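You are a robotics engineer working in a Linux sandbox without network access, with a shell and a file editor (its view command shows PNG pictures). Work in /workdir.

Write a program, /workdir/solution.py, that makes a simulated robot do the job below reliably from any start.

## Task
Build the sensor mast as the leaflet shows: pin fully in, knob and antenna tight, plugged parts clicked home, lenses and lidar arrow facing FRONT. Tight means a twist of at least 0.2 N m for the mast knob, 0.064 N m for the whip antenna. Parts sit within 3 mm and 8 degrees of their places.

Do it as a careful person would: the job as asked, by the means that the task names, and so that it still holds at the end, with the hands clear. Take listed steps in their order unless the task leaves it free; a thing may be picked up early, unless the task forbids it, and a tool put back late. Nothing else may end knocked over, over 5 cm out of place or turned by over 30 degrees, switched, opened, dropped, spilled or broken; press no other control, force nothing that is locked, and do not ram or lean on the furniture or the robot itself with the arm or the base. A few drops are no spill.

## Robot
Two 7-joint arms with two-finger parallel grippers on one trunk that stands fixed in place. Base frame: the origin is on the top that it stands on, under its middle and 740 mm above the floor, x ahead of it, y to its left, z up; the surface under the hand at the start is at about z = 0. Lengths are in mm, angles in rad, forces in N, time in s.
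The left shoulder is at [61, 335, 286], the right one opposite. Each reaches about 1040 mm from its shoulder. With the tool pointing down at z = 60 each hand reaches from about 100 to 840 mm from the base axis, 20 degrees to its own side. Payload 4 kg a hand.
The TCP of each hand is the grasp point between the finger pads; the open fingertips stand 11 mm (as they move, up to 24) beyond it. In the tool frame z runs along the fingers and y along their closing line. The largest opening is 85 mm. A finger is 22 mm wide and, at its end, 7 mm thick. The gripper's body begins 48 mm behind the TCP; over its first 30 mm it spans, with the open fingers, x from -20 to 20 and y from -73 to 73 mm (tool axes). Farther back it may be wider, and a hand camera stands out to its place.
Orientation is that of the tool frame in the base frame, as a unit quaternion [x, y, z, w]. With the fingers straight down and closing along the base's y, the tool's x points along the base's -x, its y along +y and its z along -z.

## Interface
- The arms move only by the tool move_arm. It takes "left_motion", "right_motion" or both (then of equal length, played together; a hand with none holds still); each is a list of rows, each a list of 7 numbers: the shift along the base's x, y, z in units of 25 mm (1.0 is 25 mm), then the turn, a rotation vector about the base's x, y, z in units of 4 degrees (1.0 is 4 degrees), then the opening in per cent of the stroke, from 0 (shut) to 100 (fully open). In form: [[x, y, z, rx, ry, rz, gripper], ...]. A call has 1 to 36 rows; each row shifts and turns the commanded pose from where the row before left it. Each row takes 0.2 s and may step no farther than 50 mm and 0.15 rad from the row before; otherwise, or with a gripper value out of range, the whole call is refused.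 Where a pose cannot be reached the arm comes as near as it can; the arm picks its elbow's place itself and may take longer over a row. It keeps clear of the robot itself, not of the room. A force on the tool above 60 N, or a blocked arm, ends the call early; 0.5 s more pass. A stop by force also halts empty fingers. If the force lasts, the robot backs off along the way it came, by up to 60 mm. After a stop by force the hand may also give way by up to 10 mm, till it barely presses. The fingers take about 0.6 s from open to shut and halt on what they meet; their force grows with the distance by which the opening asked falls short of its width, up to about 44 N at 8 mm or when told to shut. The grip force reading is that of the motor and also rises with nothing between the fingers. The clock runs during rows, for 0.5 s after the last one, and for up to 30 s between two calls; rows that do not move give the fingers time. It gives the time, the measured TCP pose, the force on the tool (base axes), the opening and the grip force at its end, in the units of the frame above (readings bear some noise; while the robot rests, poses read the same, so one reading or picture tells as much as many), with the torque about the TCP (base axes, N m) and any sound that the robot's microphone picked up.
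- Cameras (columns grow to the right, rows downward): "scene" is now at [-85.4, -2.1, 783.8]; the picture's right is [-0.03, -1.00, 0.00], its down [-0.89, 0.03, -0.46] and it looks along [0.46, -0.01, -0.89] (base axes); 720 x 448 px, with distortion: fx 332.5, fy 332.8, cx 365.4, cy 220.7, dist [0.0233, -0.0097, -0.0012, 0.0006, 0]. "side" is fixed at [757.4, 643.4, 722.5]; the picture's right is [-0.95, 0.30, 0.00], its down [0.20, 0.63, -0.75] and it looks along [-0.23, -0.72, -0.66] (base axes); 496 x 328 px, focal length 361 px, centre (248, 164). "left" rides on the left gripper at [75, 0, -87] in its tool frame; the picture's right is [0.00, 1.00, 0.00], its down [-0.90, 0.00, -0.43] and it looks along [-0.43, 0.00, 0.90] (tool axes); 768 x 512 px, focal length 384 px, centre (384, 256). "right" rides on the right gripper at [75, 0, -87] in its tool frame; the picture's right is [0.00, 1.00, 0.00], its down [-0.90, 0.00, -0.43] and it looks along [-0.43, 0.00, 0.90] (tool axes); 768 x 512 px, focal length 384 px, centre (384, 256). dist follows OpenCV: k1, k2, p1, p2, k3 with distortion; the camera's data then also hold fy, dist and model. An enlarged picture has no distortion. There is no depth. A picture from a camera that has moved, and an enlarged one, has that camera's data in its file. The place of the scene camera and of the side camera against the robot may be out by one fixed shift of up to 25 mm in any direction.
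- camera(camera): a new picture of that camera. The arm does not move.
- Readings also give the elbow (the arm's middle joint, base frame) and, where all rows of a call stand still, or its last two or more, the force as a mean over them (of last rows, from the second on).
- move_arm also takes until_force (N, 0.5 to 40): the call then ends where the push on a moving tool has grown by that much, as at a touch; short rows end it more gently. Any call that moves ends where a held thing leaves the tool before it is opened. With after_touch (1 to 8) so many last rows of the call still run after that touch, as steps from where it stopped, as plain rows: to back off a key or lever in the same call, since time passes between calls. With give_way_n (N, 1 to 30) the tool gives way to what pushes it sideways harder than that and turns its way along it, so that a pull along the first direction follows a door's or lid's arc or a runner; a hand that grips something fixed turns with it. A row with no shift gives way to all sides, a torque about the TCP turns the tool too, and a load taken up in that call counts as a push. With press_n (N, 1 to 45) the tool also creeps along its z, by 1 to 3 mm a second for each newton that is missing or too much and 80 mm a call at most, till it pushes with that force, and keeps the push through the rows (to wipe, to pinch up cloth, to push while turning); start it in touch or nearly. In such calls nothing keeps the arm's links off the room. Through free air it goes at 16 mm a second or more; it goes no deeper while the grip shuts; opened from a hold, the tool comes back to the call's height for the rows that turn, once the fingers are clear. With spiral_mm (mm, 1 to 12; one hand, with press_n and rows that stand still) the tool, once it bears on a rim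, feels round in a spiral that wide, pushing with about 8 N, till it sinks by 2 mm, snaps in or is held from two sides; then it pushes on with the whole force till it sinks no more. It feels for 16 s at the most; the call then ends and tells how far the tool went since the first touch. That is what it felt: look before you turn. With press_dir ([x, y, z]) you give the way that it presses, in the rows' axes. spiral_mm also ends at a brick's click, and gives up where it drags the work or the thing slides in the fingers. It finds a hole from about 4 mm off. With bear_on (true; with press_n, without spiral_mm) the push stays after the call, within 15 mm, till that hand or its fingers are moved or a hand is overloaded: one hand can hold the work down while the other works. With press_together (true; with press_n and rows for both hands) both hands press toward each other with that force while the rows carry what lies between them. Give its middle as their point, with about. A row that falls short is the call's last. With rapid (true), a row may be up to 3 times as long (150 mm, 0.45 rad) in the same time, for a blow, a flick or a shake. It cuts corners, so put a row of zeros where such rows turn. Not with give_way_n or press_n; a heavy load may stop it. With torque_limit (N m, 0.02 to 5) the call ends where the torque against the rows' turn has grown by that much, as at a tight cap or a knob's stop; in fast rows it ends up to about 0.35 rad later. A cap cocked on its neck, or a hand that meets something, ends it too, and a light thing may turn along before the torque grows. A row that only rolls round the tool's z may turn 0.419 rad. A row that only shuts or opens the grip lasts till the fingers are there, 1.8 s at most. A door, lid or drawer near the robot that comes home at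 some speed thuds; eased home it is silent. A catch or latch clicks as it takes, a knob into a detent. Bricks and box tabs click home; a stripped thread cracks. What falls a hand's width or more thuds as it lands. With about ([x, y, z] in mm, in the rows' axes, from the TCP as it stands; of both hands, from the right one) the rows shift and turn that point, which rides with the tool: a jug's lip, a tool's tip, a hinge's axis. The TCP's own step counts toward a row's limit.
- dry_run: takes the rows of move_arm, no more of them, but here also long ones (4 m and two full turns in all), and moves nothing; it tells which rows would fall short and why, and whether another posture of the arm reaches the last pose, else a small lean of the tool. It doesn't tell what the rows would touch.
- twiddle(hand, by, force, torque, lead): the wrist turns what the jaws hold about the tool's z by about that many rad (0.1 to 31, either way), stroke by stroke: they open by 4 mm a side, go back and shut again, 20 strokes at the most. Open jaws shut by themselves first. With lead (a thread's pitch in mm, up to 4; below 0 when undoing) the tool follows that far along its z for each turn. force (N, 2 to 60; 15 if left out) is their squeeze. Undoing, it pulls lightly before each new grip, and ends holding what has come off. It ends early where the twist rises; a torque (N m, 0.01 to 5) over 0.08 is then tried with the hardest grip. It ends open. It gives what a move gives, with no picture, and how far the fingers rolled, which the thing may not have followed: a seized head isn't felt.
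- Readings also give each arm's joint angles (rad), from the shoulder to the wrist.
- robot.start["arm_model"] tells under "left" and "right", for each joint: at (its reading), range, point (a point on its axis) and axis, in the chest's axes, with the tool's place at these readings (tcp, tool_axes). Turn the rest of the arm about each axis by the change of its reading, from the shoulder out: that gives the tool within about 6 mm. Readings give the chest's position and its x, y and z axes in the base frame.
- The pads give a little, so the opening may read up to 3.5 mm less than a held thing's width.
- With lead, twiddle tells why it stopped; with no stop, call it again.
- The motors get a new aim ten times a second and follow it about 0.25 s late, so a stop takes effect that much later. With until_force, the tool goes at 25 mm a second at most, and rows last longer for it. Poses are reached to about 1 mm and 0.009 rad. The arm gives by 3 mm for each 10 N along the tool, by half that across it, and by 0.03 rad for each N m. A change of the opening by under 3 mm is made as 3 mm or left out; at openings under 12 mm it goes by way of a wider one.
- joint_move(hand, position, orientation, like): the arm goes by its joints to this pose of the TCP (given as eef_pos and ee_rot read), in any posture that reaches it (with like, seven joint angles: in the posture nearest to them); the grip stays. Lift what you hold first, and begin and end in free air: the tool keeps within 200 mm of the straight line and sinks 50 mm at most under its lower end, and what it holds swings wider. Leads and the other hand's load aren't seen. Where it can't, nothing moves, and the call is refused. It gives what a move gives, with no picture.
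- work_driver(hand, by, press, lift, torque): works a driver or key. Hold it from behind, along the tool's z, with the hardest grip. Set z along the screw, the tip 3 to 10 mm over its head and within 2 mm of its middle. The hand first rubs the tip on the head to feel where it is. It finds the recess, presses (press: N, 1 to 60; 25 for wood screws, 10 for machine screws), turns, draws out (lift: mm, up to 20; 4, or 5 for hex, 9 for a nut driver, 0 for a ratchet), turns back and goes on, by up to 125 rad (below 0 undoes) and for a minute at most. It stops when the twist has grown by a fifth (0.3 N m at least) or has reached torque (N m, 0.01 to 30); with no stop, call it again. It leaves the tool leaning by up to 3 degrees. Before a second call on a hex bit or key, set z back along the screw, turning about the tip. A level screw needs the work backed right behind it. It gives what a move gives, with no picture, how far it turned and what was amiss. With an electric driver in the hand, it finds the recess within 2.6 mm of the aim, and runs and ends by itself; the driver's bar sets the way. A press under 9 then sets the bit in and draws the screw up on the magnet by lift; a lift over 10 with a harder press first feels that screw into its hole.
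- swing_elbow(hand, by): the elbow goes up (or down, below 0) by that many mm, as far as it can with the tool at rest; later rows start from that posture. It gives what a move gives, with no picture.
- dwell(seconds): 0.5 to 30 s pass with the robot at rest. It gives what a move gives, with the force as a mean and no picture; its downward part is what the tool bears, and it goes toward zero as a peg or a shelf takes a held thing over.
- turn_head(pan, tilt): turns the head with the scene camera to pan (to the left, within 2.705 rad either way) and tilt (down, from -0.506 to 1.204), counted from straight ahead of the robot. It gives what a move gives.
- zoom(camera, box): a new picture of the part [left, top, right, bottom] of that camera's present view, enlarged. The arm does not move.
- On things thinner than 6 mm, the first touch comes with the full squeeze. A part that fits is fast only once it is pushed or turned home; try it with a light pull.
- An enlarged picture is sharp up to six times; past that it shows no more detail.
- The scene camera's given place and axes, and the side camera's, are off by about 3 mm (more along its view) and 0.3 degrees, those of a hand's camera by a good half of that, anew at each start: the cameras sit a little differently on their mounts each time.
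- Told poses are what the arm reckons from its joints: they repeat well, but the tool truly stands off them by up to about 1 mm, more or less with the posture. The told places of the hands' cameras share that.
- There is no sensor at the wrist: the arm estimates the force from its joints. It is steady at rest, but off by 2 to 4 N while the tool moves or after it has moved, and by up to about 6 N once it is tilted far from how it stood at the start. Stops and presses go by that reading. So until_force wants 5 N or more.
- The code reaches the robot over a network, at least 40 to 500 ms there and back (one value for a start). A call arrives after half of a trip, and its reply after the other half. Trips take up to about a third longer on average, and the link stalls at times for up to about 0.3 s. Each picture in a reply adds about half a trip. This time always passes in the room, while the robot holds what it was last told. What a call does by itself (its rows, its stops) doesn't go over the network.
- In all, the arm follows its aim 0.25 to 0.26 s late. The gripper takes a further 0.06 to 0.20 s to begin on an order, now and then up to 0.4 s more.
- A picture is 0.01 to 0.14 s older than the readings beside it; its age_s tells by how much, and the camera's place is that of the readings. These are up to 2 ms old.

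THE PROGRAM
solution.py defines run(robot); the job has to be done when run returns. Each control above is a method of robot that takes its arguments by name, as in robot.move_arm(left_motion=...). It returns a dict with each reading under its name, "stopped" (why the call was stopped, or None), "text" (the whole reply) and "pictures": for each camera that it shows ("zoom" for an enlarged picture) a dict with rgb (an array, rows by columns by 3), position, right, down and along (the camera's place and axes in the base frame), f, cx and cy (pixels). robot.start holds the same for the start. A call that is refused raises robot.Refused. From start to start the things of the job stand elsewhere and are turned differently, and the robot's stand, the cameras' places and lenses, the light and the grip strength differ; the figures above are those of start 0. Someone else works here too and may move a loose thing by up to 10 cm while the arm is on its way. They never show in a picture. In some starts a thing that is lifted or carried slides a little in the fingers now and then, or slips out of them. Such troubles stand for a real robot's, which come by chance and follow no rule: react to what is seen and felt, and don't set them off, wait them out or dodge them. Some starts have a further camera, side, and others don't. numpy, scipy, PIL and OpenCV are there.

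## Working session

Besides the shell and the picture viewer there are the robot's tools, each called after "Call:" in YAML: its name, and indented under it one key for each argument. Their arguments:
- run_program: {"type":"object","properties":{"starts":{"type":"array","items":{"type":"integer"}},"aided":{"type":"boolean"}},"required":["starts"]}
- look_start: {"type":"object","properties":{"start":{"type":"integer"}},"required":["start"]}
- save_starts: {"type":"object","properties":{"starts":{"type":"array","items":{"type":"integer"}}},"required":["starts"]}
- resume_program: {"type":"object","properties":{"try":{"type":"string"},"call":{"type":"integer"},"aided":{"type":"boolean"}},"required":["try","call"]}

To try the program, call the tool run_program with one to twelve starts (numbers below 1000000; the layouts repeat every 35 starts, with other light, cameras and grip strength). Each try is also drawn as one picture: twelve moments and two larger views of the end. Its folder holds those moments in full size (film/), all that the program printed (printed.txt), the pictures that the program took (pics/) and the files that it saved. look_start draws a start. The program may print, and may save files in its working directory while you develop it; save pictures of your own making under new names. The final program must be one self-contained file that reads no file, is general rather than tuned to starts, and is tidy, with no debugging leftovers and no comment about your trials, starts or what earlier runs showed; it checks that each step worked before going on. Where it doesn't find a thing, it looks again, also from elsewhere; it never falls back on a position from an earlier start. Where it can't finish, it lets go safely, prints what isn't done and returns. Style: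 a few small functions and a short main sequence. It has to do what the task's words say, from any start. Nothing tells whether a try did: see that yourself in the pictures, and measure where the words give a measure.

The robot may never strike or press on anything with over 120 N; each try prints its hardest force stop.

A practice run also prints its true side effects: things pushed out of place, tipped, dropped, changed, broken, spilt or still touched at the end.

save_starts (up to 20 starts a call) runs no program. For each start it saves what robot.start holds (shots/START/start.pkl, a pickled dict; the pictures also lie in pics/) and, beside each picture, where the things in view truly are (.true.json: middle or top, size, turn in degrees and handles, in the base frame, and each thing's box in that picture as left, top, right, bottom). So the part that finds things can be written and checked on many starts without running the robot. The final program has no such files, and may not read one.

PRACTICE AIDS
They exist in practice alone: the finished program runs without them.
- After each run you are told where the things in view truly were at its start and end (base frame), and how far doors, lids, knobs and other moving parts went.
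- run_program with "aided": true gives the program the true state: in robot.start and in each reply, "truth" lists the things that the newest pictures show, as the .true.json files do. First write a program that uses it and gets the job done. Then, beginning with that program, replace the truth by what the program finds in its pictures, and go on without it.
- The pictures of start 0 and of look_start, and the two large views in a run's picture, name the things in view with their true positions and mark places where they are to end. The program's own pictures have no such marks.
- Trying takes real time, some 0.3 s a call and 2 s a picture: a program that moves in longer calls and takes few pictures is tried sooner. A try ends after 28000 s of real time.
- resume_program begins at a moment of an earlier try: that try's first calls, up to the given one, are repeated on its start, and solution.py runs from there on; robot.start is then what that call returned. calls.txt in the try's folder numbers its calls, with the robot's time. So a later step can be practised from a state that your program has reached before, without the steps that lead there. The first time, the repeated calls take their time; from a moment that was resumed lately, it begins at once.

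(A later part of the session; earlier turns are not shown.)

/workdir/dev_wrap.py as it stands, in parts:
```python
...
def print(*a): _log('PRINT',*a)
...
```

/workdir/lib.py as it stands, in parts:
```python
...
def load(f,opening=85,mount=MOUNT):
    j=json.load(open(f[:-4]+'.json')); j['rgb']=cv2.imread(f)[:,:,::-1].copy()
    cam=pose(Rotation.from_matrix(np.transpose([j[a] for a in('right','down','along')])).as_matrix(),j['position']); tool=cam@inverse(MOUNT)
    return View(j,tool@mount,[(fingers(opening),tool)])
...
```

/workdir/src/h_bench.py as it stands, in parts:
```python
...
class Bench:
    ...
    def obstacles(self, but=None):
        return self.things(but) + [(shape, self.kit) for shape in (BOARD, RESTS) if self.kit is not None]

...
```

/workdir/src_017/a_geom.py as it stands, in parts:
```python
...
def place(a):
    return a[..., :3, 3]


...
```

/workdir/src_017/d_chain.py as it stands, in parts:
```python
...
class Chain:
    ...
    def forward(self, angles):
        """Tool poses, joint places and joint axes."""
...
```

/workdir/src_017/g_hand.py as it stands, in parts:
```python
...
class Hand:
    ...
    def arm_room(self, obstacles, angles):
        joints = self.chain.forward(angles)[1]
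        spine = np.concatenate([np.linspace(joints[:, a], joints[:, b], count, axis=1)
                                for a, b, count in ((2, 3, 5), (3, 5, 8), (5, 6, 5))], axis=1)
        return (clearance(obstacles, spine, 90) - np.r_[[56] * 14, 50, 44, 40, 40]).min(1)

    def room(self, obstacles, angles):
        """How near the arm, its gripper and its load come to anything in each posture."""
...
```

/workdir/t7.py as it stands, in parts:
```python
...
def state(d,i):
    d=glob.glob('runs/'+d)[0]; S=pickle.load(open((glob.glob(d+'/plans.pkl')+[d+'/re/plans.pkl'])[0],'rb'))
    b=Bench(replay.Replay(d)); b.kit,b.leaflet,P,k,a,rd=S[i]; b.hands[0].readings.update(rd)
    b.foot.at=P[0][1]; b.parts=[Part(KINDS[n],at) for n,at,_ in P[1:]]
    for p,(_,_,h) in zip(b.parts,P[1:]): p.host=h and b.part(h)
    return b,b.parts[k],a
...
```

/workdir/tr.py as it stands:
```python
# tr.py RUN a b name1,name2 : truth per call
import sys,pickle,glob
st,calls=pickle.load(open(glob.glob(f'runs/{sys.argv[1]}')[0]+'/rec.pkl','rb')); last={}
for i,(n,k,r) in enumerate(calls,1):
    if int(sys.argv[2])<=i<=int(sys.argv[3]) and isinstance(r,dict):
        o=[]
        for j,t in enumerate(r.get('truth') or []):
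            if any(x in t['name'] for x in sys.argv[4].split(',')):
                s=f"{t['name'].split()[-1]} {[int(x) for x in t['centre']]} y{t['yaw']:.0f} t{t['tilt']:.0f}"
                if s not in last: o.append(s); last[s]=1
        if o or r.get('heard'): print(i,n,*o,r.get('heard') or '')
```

```bash
cd /workdir && sed -n '74,100p;280,330p' runs/018_start14/log.txt | cut -c1-200; python3 tr.py 018_start14 0 340 foot,lidar
```

```text
   fit30 settle deck m0.82 n993 d [0.0 -0.0 0.1] [0.0 0.0 0.0] mid [533.7 -226.9 30.2] tilt [0]
   fit32 inspect deck m0.82 n1 d [0.8 0.4 1.8] [0.1 0.1 0.1] mid [533.7 -226.9 30.2] tilt [0]
PLAN deck cost 1.2 right  w 32 tilts 0 0 tip [0 0 0] cpu 1.9
  #76 t173 r move_ [0.0 0.0 0.0]  p [519.8 -158.5 226.9] F [-2 0 2] w 40.2  {'M': [-1.58, 0.24, 2.07]}
  #77 t175 r joint   p [544.2 -217.3 112.4] F [-2 -1 -1] w 40.2  
   fit34 pick deck m0.74 n465 d [0.3 0.2 -0.2] [-0.0 0.2 -0.1] mid [534.0 -226.6 30.0] tilt [0]
  #79 t176 r move_ [0.6 0.3 -20.2]  p [543.6 -216.9 91.7] F [-0 1 2] w 40.2  
  #80 t179 r move_ [-0.1 -0.0 -35.0] {'until_force': 14} p [543.8 -216.9 57.0] F [1 -0 1] w 40.2  
  #81 t180 r move_ [0.0 0.0 0.0]  p [543.7 -216.1 57.8] F [-0 1 0] w 32.0  {'M': [1.68, -0.91, 2.07]}
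    TRUTH square mast [403 9 81] 133.0 0
    TRUTH lock pin [409 14 42] 131.0 92
    TRUTH mast lidar [268 53 38] -113.0 33
    TRUTH mast knob [485 -71 27] 84.0 94
    TRUTH mast camera [742 -118 27] 32.0 34
    TRUTH mast camera [115 131 35] -97.0 68
    TRUTH head lamp [635 -249 24] -143.0 90
    TRUTH head lamp [334 134 22] -121.0 90
    TRUTH position receiver [117 239 26] 62.0 106
    TRUTH status beacon [301 274 22] 119.0 91
    TRUTH mast foot [403 9 36] 133.0 0
  #82 t183 r move_ [0.0 0.0 45.0] {'until_force': 20} p [543.8 -217.1 101.9] F [-1 -0 -3] w 32.0  
    TRUTH position receiver [93 267 13] 52.0 180
  #83 t185 r joint   p [482.4 -109.2 199.0] F [-1 -1 -1] w 32.0  
  #84 t186 r joint   p [420.3 -2.6 198.3] F [-1 -0 -1] w 32.0  
  #86 t189 r move_ [-40.0 -40.0 0.0]  p [380.7 -43.0 199.2] F [1 1 -2] w 32.0  
   fit35 sight_host foot m0.19 n336 d [-1.8 -2.6 0.1] [0.1 0.0 -0.1] mid [418.5 -5.3 36.3] tilt [0]
PRINT deck: the foot is not where it was
  #260 t867 r joint   p [283.2 104.4 161.2] F [0 -1 1] w 25.4  
   fit108 settle lidar m0.84 n684 d [-0.0 0.0 0.0] [0.0 0.0 -0.0] mid [268.5 52.8 38.2] tilt [29]
   fit110 inspect lidar m0.84 n1 d [1.3 1.4 9.4] [-1.4 -1.8 -0.2] mid [268.5 52.8 38.2] tilt [29]
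PLAN lidar cost 2.6 left  w 48 tilts 18 40 tip [0 2 14] cpu 1.7
  #262 t873 l move_ [0.0 0.0 0.0]  p [379.9 569.8 430.1] F [-1 0 -0] w 56.6  {'M': [-1.12, 0.32, -0.24]}
  #263 t877 r joint   p [357.6 211.3 421.7] F [-1 2 2] w 25.4  
  #264 t880 r joint   p [315.2 -120.2 430.7] F [-2 0 1] w 25.4  
  #265 t884 r joint   p [347.7 -345.5 430.5] F [-0 -1 0] w 25.4  
  #266 t887 r joint   p [380.0 -570.8 429.9] F [-1 0 -1] w 25.4  
PRINT lidar: no free way for the left arm
  #267 t895 r joint   p [288.2 139.5 400.5] F [0 -2 -0] w 25.4  
  #269 t898 r joint   p [407.4 0.5 408.5] F [-1 -1 0] w 25.4  
  #271 t901 r joint   p [547.6 -149.4 412.8] F [-3 -1 0] w 25.4  
  #273 t903 r joint   p [650.6 -248.8 422.5] F [-1 1 -0] w 25.4  
   fit112 find_large_things leaflet m0.87 n1 d [-0.6 2.2 0.7] [0.0 0.0 -1.8] mid [270.6 -245.7 132.4] tilt [0]
   fit114 find_again board m0.92 n1 d [0.6 -0.2 -0.2] [-0.0 0.0 -0.0] mid [422.7 0.1 6.4] tilt [0]
   fit116 find_again deck m0.76 n1 d [0.5 -1.3 0.6] [-0.0 0.0 -0.1] mid [393.4 -0.6 110.6] tilt [0]
STOCK 4 beacon[303 271 22] receiver NONE lamp[329 137 14] lamp[599 -420 65] camera[745 -121 31] camera[117 132 31] lidar[268 49 24]
  #275 t912 r joint   p [235.5 228.3 401.0] F [-0 -2 0] w 25.4  
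  #277 t916 r joint   p [687.8 -143.5 408.0] F [0 -0 1] w 25.4  
  #279 t920 r joint   p [146.8 147.6 408.0] F [-2 -1 -0] w 25.4  
  #281 t922 r joint   p [374.1 -42.6 416.1] F [0 1 2] w 25.4  
  #283 t925 r joint   p [573.2 -276.2 408.4] F [0 1 2] w 25.4  
  #285 t930 r joint   p [380.5 -569.9 429.6] F [-1 2 1] w 25.4  
  #286 t933 l joint   p [478.8 203.4 401.9] F [-2 0 0] w 56.6  
   fit118 find_large_things leaflet m0.76 n1 d [2.3 -3.4 0.7] [0.0 0.0 -1.4] mid [271.3 -246.4 132.4] tilt [0]
   fit120 find_again board m0.88 n1 d [-0.3 0.3 0.0] [-0.0 0.0 -0.0] mid [422.4 0.4 6.4] tilt [0]
   fit122 find_again deck m0.71 n1 d [0.1 0.2 0.6] [-0.0 0.0 -0.1] mid [393.5 -0.4 111.2] tilt [0]
STOCK 10 beacon[303 271 22] receiver NONE lamp[334 133 19] lamp[635 -249 22] camera[742 -118 25] camera[118 136 39] lidar[268 50 24]
  #288 t946 l joint   p [362.7 110.3 401.4] F [-1 1 1] w 56.6  
  #289 t948 l joint   p [246.3 18.5 401.5] F [-1 1 -0] w 56.6  
  #290 t951 l joint   p [246.1 18.3 158.9] F [-2 2 2] w 56.6  
  #292 t955 l joint   p [271.3 66.1 248.9] F [0 -1 2] w 56.6  
  #293 t958 l joint   p [296.1 113.3 248.8] F [-1 0 0] w 56.6  
  #294 t960 l joint   p [296.3 113.8 145.2] F [-2 0 1] w 56.6  
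   fit124 settle lidar m0.80 n735 d [-0.0 -0.0 0.0] [-0.0 0.0 -0.0] mid [268.6 51.9 36.7] tilt [29]
   fit126 inspect lidar m0.80 n1 d [0.5 2.5 12.5] [0.6 -0.2 -0.2] mid [268.6 51.9 36.7] tilt [29]
PLAN lidar cost 5.0 left  w 48 tilts 26 30 tip [-0 1 16] cpu 1.6
  #296 t965 l move_ [0.0 0.0 0.0]  p [296.4 113.9 145.5] F [-2 0 1] w 56.6  {'M': [-1.78, -0.01, 1.04]}
  #297 t967 l joint   p [296.9 114.2 236.2] F [-2 0 0] w 56.6  
  #298 t970 l joint   p [276.1 68.0 236.2] F [-2 -1 2] w 56.6  
  #299 t974 l joint   p [256.7 22.1 235.9] F [-0 0 2] w 56.6  
  #300 t976 l joint   p [256.4 22.7 100.7] F [-1 0 2] w 56.6  
   fit128 pick lidar m0.80 n358 d [1.1 1.3 0.0] [0.2 0.1 -0.9] mid [269.6 53.1 36.7] tilt [29]
  #302 t977 l move_ [3.6 8.2 -15.4]  p [260.3 30.8 85.5] F [0 2 2] w 56.6  
  #303 t980 l move_ [6.0 14.5 -31.3] {'until_force': 14} p [266.5 45.6 54.5] F [-0 2 2] w 56.6  
  #304 t982 l move_ [0.0 0.0 0.0]  p [266.4 44.7 54.9] F [-0 2 1] w 47.2  {'M': [-0.5, 2.1, 1.94]}
  #305 t984 l move_ [0.0 0.0 45.0] {'until_force': 20} p [266.5 45.0 99.8] F [-1 1 1] w 47.2  
PRINT lidar: no free way for the left arm
  #306 t990 l move_ [0.0 0.0 35.0] {'until_force': 15} p [265.1 44.2 137.3] F [-6 3 1] w 47.2  
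    TRUTH mast knob [404 4 138] -64.0 1
1 move_arm lidar [280, 46, 35] y-106 t20 foot [421, -4, 36] y135 t0 
81 move_arm lidar [268, 53, 38] y-113 t33 foot [403, 9, 36] y133 t0 
138 move_arm lidar [268, 53, 38] y-112 t33 
227 move_arm lidar [268, 53, 38] y-112 t32 
229 twiddle lidar [268, 53, 38] y-112 t31 
230 twiddle lidar [269, 53, 38] y-112 t30 
250 twiddle lidar [269, 52, 37] y-112 t30 
251 twiddle lidar [269, 52, 37] y-112 t29 
304 move_arm lidar [269, 53, 37] y-112 t30 
305 move_arm lidar [269, 53, 82] y-112 t30 
306 move_arm lidar [267, 52, 120] y-112 t31 foot [403, 5, 36] y136 t0 
307 move_arm lidar [267, 51, 117] y-112 t31 
308 move_arm lidar [270, -20, 35] y41 t91 
309 move_arm lidar [251, -35, 35] y40 t91 
```

View /workdir/runs/018_start14/film.png

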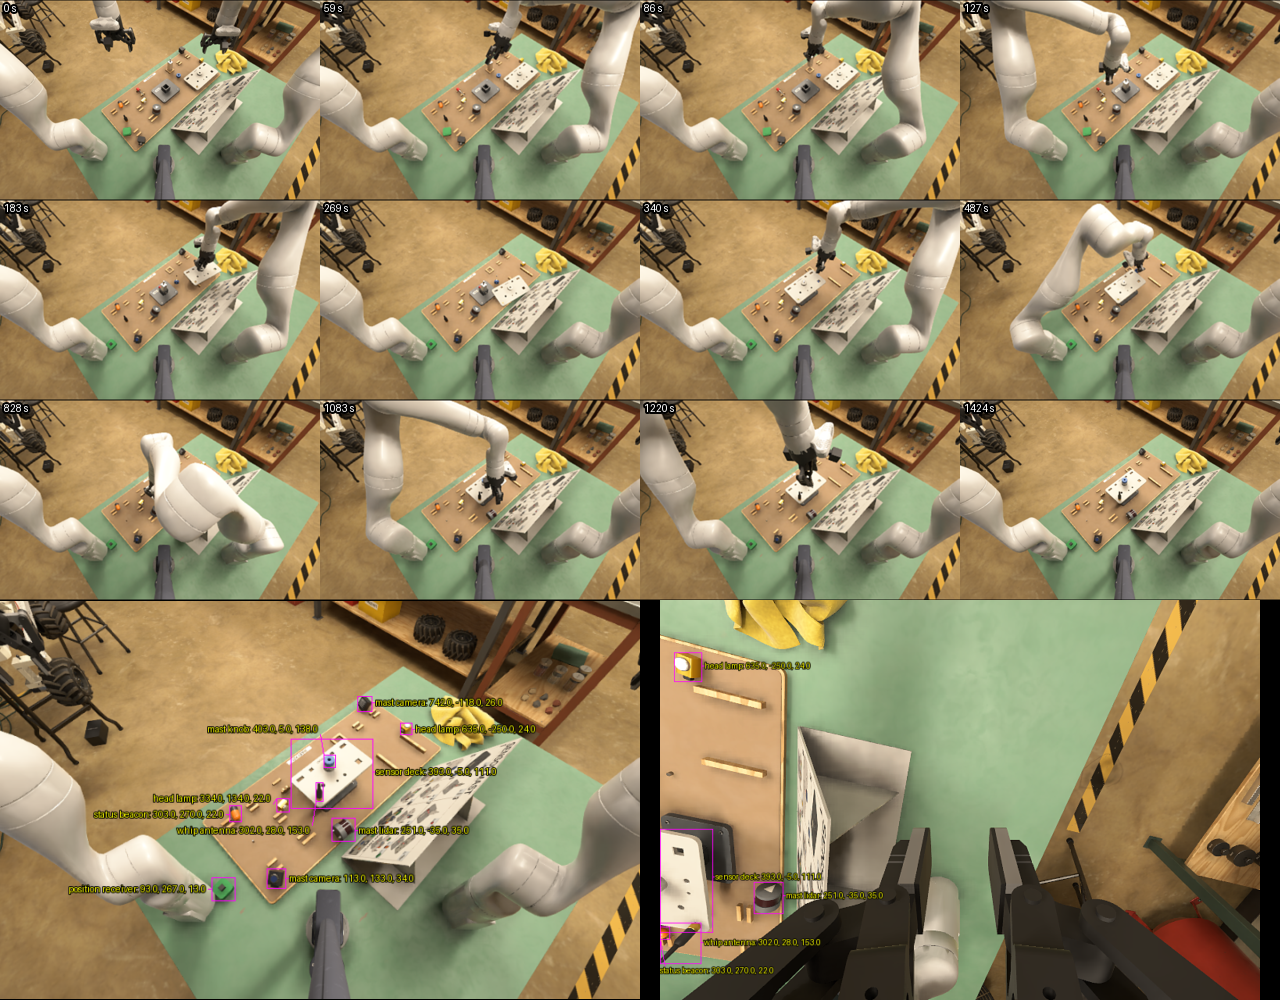

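```bash
cd /workdir && python3 tr.py 018_start14 0 84 a,e,i,o | cut -c1-700 | awk '$1<2 || $1>72'; python3 - <<'E'
import pickle
st,calls=pickle.load(open('runs/018_start14/rec.pkl','rb'))
for i in (79,80,81):
    n,k,r=calls[i]; print(i+1,n,str(k)[:200]); print(r['text'][:1200])
E
grep -n -i "side\|push\|drop\|someone" runs/018_start14/printed.txt | head
```

```text
1 move_arm mast [587, -28, 66] y135 t0 pin [403, 149, 28] y135 t90 deck [534, -227, 30] y135 t0 lidar [280, 46, 35] y-106 t20 knob [531, -84, 23] y86 t0 antenna [223, 209, 47] y135 t0 camera [756, -116, 32] y35 t0 camera [105, 114, 32] y-98 t0 lamp [671, -241, 22] y44 t90 lamp [347, 121, 22] y-123 t90 receiver [156, 194, 24] y10 t0 beacon [318, 256, 22] y-70 t91 foot [421, -4, 36] y135 t0 leaflet [271, -247, 133] y137 t0 board [424, 0, 15] y135 t0 
80 move_arm {'right_motion': [[-0.0007052652029790351, -0.00011670776637316749, -0.17499853993759706, 6.905949317365573e-17, 2.1388231992292588e-18, -3.055478611139761e-17, 46.948356807511736], [-0.00070526520297
time: 179.0
left_eef_pos: [380.2, 570.0, 430.0]
left_ee_rot: [0.965, 0.26, -0.001, -0.002]
left_ft_force: [-1.4, 0.2, 0.5]
left_ft_torque: [0.06, -0.16, 0.15]
left_grip_width: 24.2
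left_finger_force: 0.1
left_joint angles: [-0.592, 0.209, 0.072, 1.227, -0.012, 1.705, 0.133]
left_elbow: [130.2, 383.9, 697.2]
right_eef_pos: [543.8, -216.9, 57.0]
right_ee_rot: [0.966, 0.258, -0.002, 0.001]
right_ft_force: [0.9, -0.2, 1.3]
right_ft_torque: [-0.01, 0.29, 0.04]
right_grip_width: 40.2
right_finger_force: 0.1
right_joint angles: [0.222, 0.74, -0.009, 1.651, 0.01, 0.752, 0.284]
right_elbow: [338.0, -273.2, 595.9]
right joints allow a turn about the tool's z of: [4.189, -3.665]
chest position: [0.0, 0.2, 285.8]
chest axes: [[1.0, 0.0, 0.0], [0.0, 1.0, 0.0], [0.0, 0.0, 1.0]]
head pan, tilt: [0.026, 1.037]
81 move_arm {'right_motion': [[0.0, 0.0, 0.0, 0.0, 0.0, 0.0, 0.0]]}
time: 180.4
left_eef_pos: [380.2, 570.0, 430.0]
left_ee_rot: [0.965, 0.26, -0.001, -0.002]
left_ft_force: [-1.2, 0.1, 0.5]
left_mean force: [-1.35, 0.22, 0.36]
left_ft_torque: [0.03, -0.16, 0.13]
left_grip_width: 24.2
left_finger_force: 0.1
left_joint angles: [-0.592, 0.211, 0.072, 1.225, -0.012, 1.705, 0.133]
left_elbow: [130.2, 383.9, 697.2]
right_eef_pos: [543.7, -216.1, 57.8]
right_ee_rot: [0.966, 0.258, -0.001, -0.001]
right_ft_force: [-0.2, 1.2, 0.1]
right_mean force: [1.68, -0.91, 2.07]
right_ft_torque: [-0.11, 0.2, 0.05]
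right_grip_width: 32.0
right_finger_force: 42.8
right_joint angles: [0.222, 0.738, -0.01, 1.651, 0.009, 0.754, 0.286]
right_elbow: [337.9, -273.0, 596.9]
right joints allow a turn about the tool's z of: [4.189, -3.665]
chest position: [0.0, 0.2, 285.8]
chest axes: [[1.0, 0.0, 0.0], [0.0, 1.0, 0.0], [0.0, 0.0, 1.0]]
head pan, tilt: [0.026, 1.037]
82 move_arm {'right_motion': [[0.0, 0.0, 0.2, 0.0, 0.0, 0.0, 0.0], [0.0, 0.0, 0.2, 0.0, 0.0, 0.0, 0.0], [0.0, 0.0, 0.2, 0.0, 0.0, 0.0, 0.0], [0.0, 0.0, 0.2, 0.0, 0.0, 0.0, 0.0], [0.0, 0.0, 0.2, 0.0, 0.0, 0.0, 0.0
time: 183.0
left_eef_pos: [380.2, 570.0, 430.0]
left_ee_rot: [0.965, 0.26, -0.001, -0.002]
left_ft_force: [-1.3, 0.1, 0.4]
left_ft_torque: [0.02, -0.16, 0.13]
left_grip_width: 24.2
left_finger_force: 0.0
left_joint angles: [-0.592, 0.211, 0.072, 1.227, -0.012, 1.705, 0.133]
left_elbow: [130.2, 383.9, 697.2]
right_eef_pos: [543.8, -217.1, 101.9]
right_ee_rot: [0.966, 0.258, -0.002, 0.001]
right_ft_force: [-1.3, -0.4, -3.1]
right_ft_torque: [0.1, -0.04, -0.04]
right_grip_width: 32.0
right_finger_force: 42.7
right_joint angles: [0.22, 0.665, -0.012, 1.618, 0.01, 0.86, 0.284]
right_elbow: [314.9, -278.8, 616.9]
right joints allow a turn about the tool's z of: [4.189, -3.665]
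chest position: [0.0, 0.2, 285.8]
chest axes: [[1.0, 0.0, 0.0], [0.0, 1.0, 0.0], [0.0, 0.0, 1.0]]
head pan, tilt: [0.026, 1.037]Traceback (most recent call last):
  File "/workdir/tr.py", line 9, in <module>
    s=f"{t['name'].split()[-1]} {[int(x) for x in t['centre']]} y{t['yaw']:.0f} t{t['tilt']:.0f}"
                                                                  ~^^^^^^^
KeyError: 'yaw'
```

```bash
cd /workdir && sed -i "s/y{t\['yaw'\]:.0f} t{t\['tilt'\]:.0f}/y{t.get('yaw',0):.0f} t{t.get('tilt',0):.0f}/" tr.py && python3 - <<'E'
import pickle
st,calls=pickle.load(open('runs/018_start14/rec.pkl','rb'))
for i in (77,78,79,80,81,82):
    n,k,r=calls[i]; print(i+1,n, '; '.join(f"{t['name'].split()[-1]} {[round(x,1) for x in t.get('centre',[])]} t{t.get('tilt')}" for t in r['truth']))
E
python3 tr.py 018_start6 0 700 foot,board; grep -n "PRINT\|PLAN" runs/018_start6/log.txt | cut -c1-120 | sed -n 5,16p
```

```text
78 zoom mast [420.0, -4.0, 81.0] t0; pin [426.0, 2.0, 42.0] t92; deck [534.0, -227.0, 30.0] t0; lidar [280.0, 46.0, 35.0] t20; knob [531.0, -84.0, 23.0] t0; antenna [223.0, 209.0, 47.0] t0; camera [756.0, -116.0, 32.0] t0; camera [105.0, 114.0, 32.0] t0; lamp [671.0, -241.0, 22.0] t90; lamp [347.0, 121.0, 22.0] t90; receiver [156.0, 194.0, 24.0] t0; beacon [318.0, 256.0, 22.0] t91; foot [421.0, -4.0, 36.0] t0; board [424.0, 0.0, 15.0] t0; leaflet [271.0, -247.0, 133.0] t0; duster [669.0, -448.0, 17.0] tNone
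79 move_arm mast [420.0, -4.0, 81.0] t0; pin [426.0, 2.0, 42.0] t92; deck [534.0, -227.0, 30.0] t0; lidar [280.0, 46.0, 35.0] t20; knob [531.0, -84.0, 23.0] t0; antenna [223.0, 209.0, 47.0] t0; camera [756.0, -116.0, 32.0] t0; camera [105.0, 114.0, 32.0] t0; lamp [671.0, -241.0, 22.0] t90; lamp [347.0, 121.0, 22.0] t90; receiver [156.0, 194.0, 24.0] t0; beacon [318.0, 256.0, 22.0] t91; foot [421.0, -4.0, 36.0] t0; board [424.0, 0.0, 15.0] t0; leaflet [271.0, -247.0, 133.0] t0; duster [669.0, -448.0, 17.0] tNone
80 move_arm mast [420.0, -4.0, 81.0] t0; pin [426.0, 2.0, 42.0] t92; deck [534.0, -227.0, 30.0] t0; lidar [280.0, 46.0, 35.0] t20; knob [531.0, -84.0, 23.0] t0; antenna [223.0, 209.0, 47.0] t0; camera [756.0, -116.0, 32.0] t0; camera [105.0, 114.0, 32.0] t0; lamp [671.0, -241.0, 22.0] t90; lamp [347.0, 121.0, 22.0] t90; receiver [156.0, 194.0, 24.0] t0; beacon [318.0, 256.0, 22.0] t91; foot [421.0, -4.0, 36.0] t0; board [424.0, 0.0, 15.0] t0; duster [669.0, -448.0, 17.0] tNone; leaflet [271.0, -247.0, 133.0] t0
81 move_arm mast [403.0, 9.0, 81.0] t0; pin [409.0, 14.0, 42.0] t92; deck [530.0, -226.0, 30.0] t0; lidar [268.0, 53.0, 38.0] t33; knob [485.0, -71.0, 27.0] t94; antenna [220.0, 207.0, 47.0] t0; camera [742.0, -118.0, 27.0] t34; camera [115.0, 131.0, 35.0] t68; lamp [635.0, -249.0, 24.0] t90; lamp [334.0, 134.0, 22.0] t90; receiver [117.0, 239.0, 26.0] t106; beacon [301.0, 274.0, 22.0] t91; board [422.0, 0.0, 15.0] t0; duster [669.0, -448.0, 17.0] tNone; foot [403.0, 9.0, 36.0] t0; leaflet [271.0, -247.0, 133.0] t0
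82 move_arm mast [403.0, 9.0, 81.0] t0; pin [409.0, 14.0, 42.0] t92; deck [530.0, -227.0, 74.0] t0; lidar [268.0, 53.0, 38.0] t33; knob [487.0, -71.0, 26.0] t90; antenna [220.0, 207.0, 47.0] t0; camera [742.0, -118.0, 26.0] t33; camera [113.0, 133.0, 34.0] t62; lamp [635.0, -249.0, 24.0] t90; lamp [334.0, 134.0, 22.0] t90; receiver [93.0, 267.0, 13.0] t180; beacon [303.0, 271.0, 22.0] t91; board [422.0, 0.0, 15.0] t0; leaflet [271.0, -247.0, 133.0] t0; duster [669.0, -448.0, 17.0] tNone; foot [403.0, 9.0, 36.0] t0
83 joint_move mast [403.0, 9.0, 81.0] t0; pin [409.0, 14.0, 42.0] t92; deck [468.0, -119.0, 171.0] t0; lidar [268.0, 53.0, 38.0] t33; knob [487.0, -71.0, 26.0] t90; antenna [220.0, 207.0, 47.0] t0; camera [742.0, -118.0, 26.0] t33; camera [113.0, 133.0, 34.0] t62; lamp [635.0, -249.0, 24.0] t90; lamp [334.0, 134.0, 22.0] t90; receiver [93.0, 267.0, 13.0] t180; beacon [303.0, 271.0, 22.0] t91; foot [403.0, 9.0, 36.0] t0; board [422.0, 0.0, 15.0] t0; leaflet [271.0, -247.0, 133.0] t0; duster [669.0, -448.0, 17.0] tNone
1 move_arm foot [500, 195, 36] y180 t0 board [500, 200, 15] y180 t0 
40 move_arm foot [500, 195, 36] y-180 t0 
41 move_arm board [500, 200, 15] y-180 t0 
283 move_arm snap
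329 move_arm snap
408 move_arm snap
458 move_arm snap
488 joint_move foot [492, 163, 36] y-152 t0 
497 joint_move thud
536 move_arm snap
613 move_arm snap
128:PLAN antenna cost 0.5 right  w 16.5 tilts 0 0 tip [0 0 13] cpu 2.8
154:PLAN lidar cost 1.1 right  w 48 tilts 20 30 tip [-3 -3 9] cpu 1.6
162:PRINT lidar: no free way for the right arm
182:PLAN lidar cost 1.7 left  w 48 tilts 20 40 tip [-1 -6 10] cpu 1.5
190:PRINT lidar: no free way for the left arm
214:PLAN lidar cost 0.9 left  w 48 tilts 10 10 tip [-1 -1 6] cpu 1.6
245:PLAN beacon cost 5.3 left  w 22 tilts 50 40 tip [0 -0 20] cpu 2.2
251:PRINT beacon: no free way for the left arm
269:PLAN beacon cost 7.2 left  w 22 tilts 60 30 tip [0 -1 18] cpu 4.3
308:PLAN receiver cost 2.6 right  w 42 tilts 15 11 tip [0 1 4] cpu 1.1
357:PLAN lamp cost 8.4 left ASIDE w 35.5 tilts 9 10 tip [-7 -1 10] cpu 3.1
377:PLAN lamp cost 8.2 left ASIDE w 25.0 tilts 10 10 tip [-4 -2 18] cpu 3.9
```

```bash
cd /workdir && for d in runs/01[678]_*; do echo -n "$(basename $d) "; awk '/^PLAN deck/{f=1; p=$0} f&&/until_force.: 14/{a=$0; getline; b=$0; match(a,/p \[[^]]*\]/); x=substr(a,RSTART,RLENGTH); match(b,/p \[[^]]*\]/); y=substr(b,RSTART,RLENGTH); match(b,/.M.*/); m=substr(b,RSTART,RLENGTH); match(p,/tilts.*\]/); print substr(p,RSTART,RLENGTH),x,y,m; exit}' $d/log.txt; done; sed -n '/#479 /,/#498 /p' runs/018_start6/log.txt | cut -c1-170
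```

```text
016_start11 tilts 10 10 tip [-0 -1 2] p [527.2 -437.0 57.9] p [527.3 -437.0 58.0] 'M': [1.18, 0.12, -0.03]}
016_start13 016_start2 tilts 10 10 tip [-0 -1 2] p [612.2 -218.2 57.2] p [611.7 -218.5 57.5] 'M': [-0.48, -1.48, 0.36]}
017_start1 tilts 10 10 tip [-0 -1 2] p [528.2 -435.6 57.6] p [528.3 -435.6 57.8] 'M': [-0.09, 2.69, 2.23]}
017_start13 tilts 10 10 tip [-1 -1 2] p [528.9 -435.0 57.8] p [529.1 -435.0 58.5] 'M': [0.85, -0.2, 0.55]}
017_start20 tilts 0 0 tip [0 0 0] p [480.2 -387.6 56.5] p [480.3 -387.6 56.5] 'M': [2.37, 0.13, -0.4]}
017_start27 tilts 10 10 tip [-1 0 2] p [735.5 133.1 57.7] p [735.4 132.5 58.6] 'M': [-0.42, -0.51, 2.56]}
017_start31 tilts 10 10 tip [-0 -1 2] p [610.6 -219.3 57.9] p [610.8 -219.4 58.7] 'M': [-0.53, -1.04, 0.21]}
017_start34 tilts 10 10 tip [-1 0 2] p [734.5 133.0 58.0] p [734.5 132.9 58.0] 'M': [0.13, 0.78, 0.01]}
017_start4 tilts 0 0 tip [0 0 0] p [481.0 -388.0 56.1] p [480.7 -387.7 57.2] 'M': [0.85, -1.57, 0.32]}
017_start8 tilts 10 10 tip [-1 0 2] p [734.2 134.1 57.3] p [734.1 133.5 58.1] 'M': [-0.7, 0.82, 2.39]}
018_start0 tilts 10 10 tip [1 1 2] p [433.8 -340.7 57.5] p [434.1 -341.1 58.3] 'M': [-0.58, -0.67, 2.51]}
018_start10 tilts 14 10 tip [1 0 2] p [765.9 156.1 55.0] p [765.9 156.2 55.7] 'M': [-1.05, 2.64, 0.48]}
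018_start12 tilts 0 0 tip [0 0 0] p [482.1 -387.9 57.0] p [482.0 -387.8 56.8] 'M': [1.03, -0.84, 0.73]}
018_start14 tilts 0 0 tip [0 0 0] p [543.8 -216.9 57.0] p [543.7 -216.1 57.8] 'M': [1.68, -0.91, 2.07]}
018_start3 tilts 10 10 tip [-0 -1 2] p [527.8 -436.8 57.4] p [528.0 -436.7 57.8] 'M': [-0.87, 0.92, -0.01]}
018_start5 tilts 10 10 tip [-1 -0 2] p [642.4 -212.8 59.0] p [642.4 -213.0 58.9] 'M': [0.78, -0.24, 0.46]}
018_start6 tilts 10 10 tip [-1 0 2] p [735.2 131.3 57.9] p [735.1 131.1 58.3] 'M': [-0.04, 1.13, 0.48]}
018_start7 tilts 0 0 tip [0 0 0] p [481.0 -388.1 56.5] p [480.9 -387.9 56.7] 'M': [-1.75, 0.15, 0.66]}
018_start8 tilts 10 10 tip [-1 0 2] p [735.0 133.2 57.8] p [735.2 133.6 58.1] 'M': [-0.22, 2.27, 1.63]}
018_start9 tilts 10 9 tip [0 -1 2] p [611.2 -207.7 57.8] p [611.3 -207.8 57.8] 'M': [2.47, 0.87, 0.19]}
  #479 t1257 r joint   p [169.1 75.0 396.8] F [0 -2 -2] w 33.6  
   fit175 find_large_things leaflet m0.77 n1 d [3.4 2.7 0.3] [-0.0 -0.0 -2.3] mid [421.4 -88.8 132.0] tilt [0]
   fit177 find_again board m0.89 n1 d [-1.0 -0.8 -0.1] [0.0 0.0 -0.0] mid [500.2 199.0 6.7] tilt [0]
   fit179 find_again deck m0.57 n1 d [0.3 -0.4 -0.3] [-0.1 0.4 0.0] mid [499.9 179.2 111.4] tilt [1]
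STOCK 4 camera[210 261 20] camera[779 266 39]
  #481 t1263 r joint   p [243.3 187.3 134.2] F [-2 -1 -0] w 33.6  
  #483 t1268 r joint   p [212.1 294.5 155.8] F [-2 -0 -3] w 33.6  
   fit181 settle camera m0.69 n765 d [0.0 -0.0 -0.0] [-0.0 0.0 -0.0] mid [211.9 258.7 31.5] tilt [180]
   fit183 inspect camera m0.69 n1 d [7.6 1.8 33.8] [-171.8 0.2 42.1] mid [211.9 258.7 31.5] tilt [180]
PLAN camera cost 8.5 left ASIDE w 39.0 tilts 60 30 tip [-4 -6 22] cpu 5.5
  #485 t1278 l move_ [0.0 0.0 0.0]  p [379.5 569.2 430.7] F [-0 3 2] w 46.8  {'M': [-0.51, 2.39, 2.32]}
  #486 t1284 r joint   p [379.6 -570.6 429.8] F [-1 -0 -1] w 33.6  
    TRUTH square mast [493 162 81] -152.0 1
    TRUTH lock pin [488 172 42] -152.0 91
    TRUTH sensor deck [499 149 111] -152.0 1
    TRUTH mast lidar [515 119 130] -152.0 1
    TRUTH mast knob [493 161 138] 4.0 1
    TRUTH whip antenna [440 72 152] 179.0 1
    TRUTH head lamp [443 170 125] -151.0 1
    TRUTH head lamp [514 207 125] -152.0 1
    TRUTH position receiver [578 158 119] -62.0 1
    TRUTH status beacon [461 110 130] 94.0 1
  #487 t1288 l joint   p [350.0 451.7 416.3] F [-0 2 2] w 46.8  
  #488 t1292 l joint   p [305.3 279.9 371.8] F [-1 2 2] w 46.8  
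    TRUTH mast foot [492 163 36] -152.0 0
  #489 t1295 l joint   p [142.8 112.8 330.4] F [-2 1 -1] w 46.8  
    TRUTH mast leaflet [429 -121 133] 178.0 0
  #490 t1297 l joint   p [193.8 197.1 61.4] F [1 2 1] w 46.8  
   fit185 pick camera m0.85 n325 d [0.0 0.0 -0.0] [0.2 0.1 0.0] mid [212.0 258.7 31.4] tilt [180]
  #492 t1298 l move_ [4.9 16.6 -10.2]  p [199.3 213.8 51.8] F [-2 1 -1] w 46.8  
  #493 t1300 l move_ [8.5 29.2 -17.4] {'until_force': 14} p [207.2 243.2 34.7] F [-1 1 -0] w 46.8  
  #494 t1302 l move_ [0.0 0.0 0.0]  p [207.3 242.8 34.8] F [-1 1 -0] w 38.8  {'M': [-1.26, 0.73, -0.42]}
  #495 t1304 l move_ [0.0 0.0 45.0] {'until_force': 20} p [207.1 242.8 79.6] F [0 2 -2] w 38.8  
  #496 t1308 l joint   p [206.7 242.2 250.8] F [0 0 -2] w 38.8  
  #497 t1310 l joint   p [304.2 188.0 230.6] F [0 2 1] w 0.0 stopped (left hand): the held thing left the tool {'heard': 'thud'}
    TRUTH mast camera [384 51 28] 158.0 44
PRINT camera: it slipped out of the fingers
  #498 t1313 l joint   p [296.4 161.6 409.4] F [-2 -0 2] w 0.0  
```

```bash
cd /workdir && cat t7.py | head -40; cat dev_wrap.py | head -80
```

```text
# cost breakdown of recorded plans: t7.py RUN index...
from lib import *
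import lib,replay
tl=lambda T:round(np.arccos(np.clip(-T[2,2],-1,1))/DEG)
def state(d,i):
    d=glob.glob('runs/'+d)[0]; S=pickle.load(open((glob.glob(d+'/plans.pkl')+[d+'/re/plans.pkl'])[0],'rb'))
    b=Bench(replay.Replay(d)); b.kit,b.leaflet,P,k,a,rd=S[i]; b.hands[0].readings.update(rd)
    b.foot.at=P[0][1]; b.parts=[Part(KINDS[n],at) for n,at,_ in P[1:]]
    for p,(_,_,h) in zip(b.parts,P[1:]): p.host=h and b.part(h)
    return b,b.parts[k],a
def why(b,p,m,out):
    if m.hand is None: return print('  none')
    g,w,c=grips(p.kind); i=np.argmin(np.abs(g-m.grip).sum((1,2))); A,B=p.at@m.twin@m.grip,m.target@m.grip; ob=b.obstacles(p); W=np.array([m.width])
    print(f'  {m.hand.name} {m.cost:.1f} w{m.width} bite {c[i]} tilt {tl(A)}/{tl(B)} tight {tightness(A[None],W,LIFT*Z,ob)[0]:.1f}/{tightness(B[None],W,out,ob)[0]:.1f} strain',m.hand.chain.strain(np.array([m.approach,m.arrival])),'toolz in part',m.grip[:3,2])
if __name__=='__main__':
  for i in sys.argv[2:]:
    b,p,a=state(sys.argv[1],int(i)); seats=a[0]; bm=best_move; print(p.kind.name,place(inverse(b.kit)@shift(p.middle)),'up in part',p.at[2,:3])
    def spy(part,s,e,*a):
        m=bm(part,s,e,*a); why(b,p,m,seats[0,:3,2]*(p.kind.depth+HOVER) if not a else LIFT*Z)
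        if not a:
          for nm,st in(('start',s),('end',e)):
            for h in b.hands:
                c=st.costs[h].min(0); o=[j for j in np.argsort(c) if np.isfinite(c[j])]; seen=set(); t=[]
                for j in o:
                    k=(st.widths[j],*np.round(st.grips[j][:3,2],1))
                    if k not in seen: seen.add(k); t.append(f'w{k[0]}({k[1]:.1f},{k[2]:.1f},{k[3]:.1f}){c[j]:.1f}'.replace('0.','.').replace('-.0','0').replace('.0,','0,'))
                print('    ',nm,h.name,len(t),*t[:7])
        return m
    lib.best_move=spy; plan(b,p,*a)


# ---- DEV WRAPPER (not in final)
import pickle as _pk, time as _tm, traceback as _tb, builtins as _bi, zlib as _zl, os as _os
_run=run; _LOG=[]; _IMS=[]; _B=[None]; _ST=[]
_NAMES={'square mast':'mast','lock pin':'pin','sensor deck':'deck','mast knob':'knob','whip antenna':'antenna','mast lidar':'lidar','status beacon':'beacon','position receiver':'receiver','head lamp':'lamp','mast camera':'camera'}
def _f(a,n=1): return '['+' '.join(f'{x:.{n}f}' for x in np.ravel(a))+']'
def _log(*a): _LOG.append(' '.join(map(str,a)))
def print(*a): _log('PRINT',*a)
class _Rec:
    def __init__(s,r): s.r=r; s.start=r.start; s.Refused=r.Refused; s.calls=[]; s.n=0; s.seen={}
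    def __getattr__(s,name):
        def call(**k):
            s.n+=1
            try: rep=getattr(s.r,name)(**k)
            except s.r.Refused as e: s.calls.append((name,k,str(e))); _log(f'#{s.n} {name} REFUSED',e); raise
            s.calls.append((name,k,{**rep,'pictures':{c:{**p,'rgb':None} for c,p in (rep.get('pictures') or {}).items()}}))
            h=k.get('hand') or ('left' if 'left_motion' in k else 'right' if 'right_motion' in k else None)
            if h:
                rows=np.array(k.get(h+'_motion',[[0]*7])); o={a:(b if not isinstance(b,list) else _f(b)) for a,b in k.items() if a not in('hand','position','orientation','like',h+'_motion')}
                ex={a.replace(h+'_mean force','M'):b for a,b in rep.items() if a not in s.start and a!='truth' and 'allow' not in a and not a.startswith('stopped') and ('mean force' not in a or h in a)}
                _log(f"  #{s.n} t{rep['time']:.0f} {h[0]} {name[:5]}",_f(rows[:,:3].sum(0)*25) if name=='move_arm' else '',o or '','p',_f(rep[h+'_eef_pos']),'F',_f(rep[h+'_ft_force'],0),'w',rep[h+'_grip_width'],(rep['stopped'] or '').split('; the comm')[0].replace('the force on the tool changed by as much as was asked','touch')[:150],ex or '')
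            for t in rep.get('truth') or []:
                c=np.array(t['centre']); old=s.seen.setdefault(t['name'],[])
                if not old or length(np.array(old)-c).min()>6:
                    if len(old)>=1+('lamp' in t['name'] or 'camera' in t['name']) and h and min(length(c-rep[x+'_eef_pos']) for x in('left','right'))>70: _log('    TRUTH',t['name'],_f(c,0),t.get('yaw'),t.get('tilt'))
                    if h: old.append(c)
            return rep
        return call
def _draw(shape,at,v,t,size=220):
    im=(255*(v.rgb[:,:,::-1]/255)**.7).astype('u1').copy()
    p,_=shape.edges_seen(place(inverse(at)@v.camera)); p=carry(at,p); px=v.project(p[v.sees(p)]) if len(p) else []
    if len(px)<3: px=np.array([[0,0],[768,512.]])
    c=(px.min(0)+px.max(0))/2; r=(px.max(0)-px.min(0)).max()*.62; k=size/2/r
    im=cv2.warpAffine(cv2.GaussianBlur(im,(0,0),max(.1,.4/k)),np.array([[k,0,size/2-k*c[0]],[0,k,size/2-k*c[1]]]),(size,size))
    for x,y in (px-c)*k+size/2: cv2.circle(im,(int(round(x)),int(round(y))),0,(255,0,255),-1)
    cv2.putText(im,t,(3,12),0,.4,(0,0,0),3); cv2.putText(im,t,(3,12),0,.4,(0,255,255),1); _IMS.append(cv2.imencode('.jpg',im,[1,92])[1])
import sys as _sys
def _name(shape): return next((k for k,v in globals().items() if v is shape),'?').lower()
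def _wrapfit(f):
    def g(shape,at,views,*a,**k):
        out=f(shape,at,views,*a,**k); who=_sys._getframe(1).f_code.co_name
        if who not in('best_fit','<listcomp>','recognise','calibrate','locate'):
            sh=getattr(shape,'shape',shape); a0=np.array(at).reshape(-1,4,4)[0]; m=np.mean(out[1]); d=gap(a0,out[0]); R=k.get('axes',np.eye(3))
            _log(f'   fit{len(_IMS)} {who} {_name(sh)} m{m:.2f} n{np.size(out[1])} d',_f(d[:3]@R),_f(d[3:]@R/DEG),'mid',_f(place(out[0]@shift(sh.middle))),'tilt',_f(np.arccos(np.clip(out[0][2,2],-1,1))/DEG,0))
            for v in views[:2]: _draw(sh,out[0],v,f'{len(_IMS)} {who[:7]} {_name(sh)} {m:.2f}')
        return out
    return g
fit,best_fit,recognise=map(_wrapfit,(fit,best_fit,recognise))
_plan=plan
def plan(bench,part,*a,**k):
    _ST.append((bench.kit,bench.leaflet,[(p.kind.name,p.at,p.host and p.host.kind.name) for p in (bench.foot,*bench.parts)],bench.parts.index(part),a,{x:y for x,y in bench.hands[0].readings.items() if x not in('pictures','text','truth')}))
    t=_tm.process_time(); m=_plan(bench,part,*a,**k); _B[0]=bench
    tl=lambda T:round(np.arccos(np.clip(-T[2,2],-1,1))/DEG)
    _log(f'PLAN {part.kind.name} cost {m.cost:.1f}',*((m.hand.name,'ASIDE'*m.aside,'w',m.width,'tilts',tl(part.at@m.twin@m.grip),tl(m.target@m.grip),'tip',_f(place(m.grip@shift(tip(m.width)*Z)),0)) if m.hand else ()),f'cpu {_tm.process_time()-t:.1f}'); return m
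_stock=take_stock
def take_stock(bench,views,*a):
    _stock(bench,views,*a); _log('STOCK',len(views),*[p.kind.name+(_f(p.middle,0) if p.at is not None else ' NONE') for p in bench.loose()])
def run(robot):
    r=_Rec(robot)
    try: _run(r)
    except Exception as e: _log('CRASH',repr(e),'\n'+''.join(_tb.format_tb(e.__traceback__)[-4:]))
    open('log.txt','w').write('\n'.join(_LOG)+'\n'); _pk.dump(_IMS,open('ims.pkl','wb')); _pk.dump(_ST,open('plans.pkl','wb'))
    if type(robot).__name__!='Replay': _pk.dump((robot.start,r.calls),open('rec.pkl','wb'))
```

```bash
cd /workdir && cat > t17.py <<'E'
from t7 import *
np.set_printoptions(precision=2,suppress=True,linewidth=160)
d='018_start6'
S=pickle.load(open('runs/'+d+'/plans.pkl','rb')); st,calls=pickle.load(open('runs/'+d+'/rec.pkl','rb'))
i=[j for j,s in enumerate(S) if 1260<s[5]['time']<1280][0]
b,p,a=state(d,i); h=b.hands[0]
q0=np.array(calls[484][2]['right_joint angles']); q1=np.array(calls[485][2]['right_joint angles'])
print(q0,q1,calls[485][2]['time']-calls[484][2]['time']); print(calls[485][2]['text'][-600:])
Q=np.linspace(q0,q1,15); T,J,_=h.chain.forward(Q)
for t,j,r,r2 in zip(T,J,h.room(b.obstacles(),Q),h.arm_room(b.obstacles(),Q)): print(place(t),t[:3,2],j[5],round(r),round(r2))
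print(h.chain.low,h.chain.high)
E
python3 t17.py; python3 tr.py 018_start6 0 700 leaflet
```

```text
[ 1.44  0.98  0.36  0.78 -0.33  1.46  0.47] [-0.61  0.21  0.05  1.23 -0.01  1.71  0.13] 6.100000000000136
-0.3, -0.08]
left_grip_width: 46.8
left_finger_force: 0.0
left_joint angles: [-0.618, 0.209, 0.037, 1.225, -0.007, 1.707, 0.129]
left_elbow: [128.0, 385.0, 696.9]
right_eef_pos: [379.6, -570.6, 429.8]
right_ee_rot: [0.965, -0.261, 0.001, -0.001]
right_ft_force: [-0.9, -0.4, -1.0]
right_ft_torque: [0.19, -0.2, 0.03]
right_grip_width: 33.6
right_finger_force: 0.0
right_joint angles: [-0.614, 0.209, 0.047, 1.227, -0.012, 1.705, 0.133]
right_elbow: [129.0, -385.0, 697.2]
chest position: [0.0, -0.0, 285.8]
chest axes: [[1.0, 0.0, 0.0], [0.0, 1.0, 0.0], [0.0, 0.0, 1.0]]
head pan, tilt: [0.56, 1.052]
[212.15 294.8  156.43] [-0.04 -0.04 -1.  ] [225.16 306.88 465.42] 22 34
[294.17 256.74 181.69] [-0.05 -0.03 -1.  ] [310.65 265.25 490.63] 22 34
[367.94 207.29 206.25] [-0.06 -0.01 -1.  ] [386.82 211.69 515.14] 22 34
[431.84 148.15 230.07] [-0.06 -0.   -1.  ] [452.   148.19 538.92] 19 34
[484.62  81.21 253.11] [-0.06  0.01 -1.  ] [504.91  76.94 561.91] 22 34
[525.37   8.55 275.3 ] [-0.06  0.03 -1.  ] [544.68   0.3  584.09] 22 34
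[553.54 -67.69 296.61] [-0.06  0.04 -1.  ] [570.93 -79.31 605.4 ] 22 34
[ 569.   -145.35  316.98] [-0.05  0.04 -1.  ] [ 583.68 -159.46  625.81] 22 34
[ 571.95 -222.28  336.37] [-0.04  0.05 -1.  ] [ 583.41 -237.85  645.27] 22 34
[ 562.97 -296.47  354.75] [-0.03  0.05 -1.  ] [ 570.99 -312.32  663.74] 22 34
[ 542.96 -366.07  372.06] [-0.02  0.05 -1.  ] [ 547.66 -380.97  681.17] 22 34
[ 513.09 -429.43  388.29] [-0.01  0.04 -1.  ] [ 514.94 -442.17  697.52] 22 34
[ 474.81 -485.17  403.39] [ 0.    0.03 -1.  ] [ 474.6  -494.66  712.75] 22 34
[ 429.7  -532.21  417.35] [ 0.    0.02 -1.  ] [ 428.56 -537.56  726.8 ] 22 34
[ 379.5  -569.77  430.15] [ 0.  0. -1.] [ 378.83 -570.36  739.65] 22 34
[-3.05 -2.2  -3.05  0.03 -3.05 -2.04 -3.05] [3.05 2.2  3.05 2.53 3.05 2.04 3.05]
1 move_arm leaflet [421, -89, 133] y-178 t0 
283 move_arm snap
329 move_arm snap
408 move_arm snap
458 move_arm snap
489 joint_move leaflet [429, -121, 133] y178 t0 
497 joint_move thud
536 move_arm snap
613 move_arm snap
```

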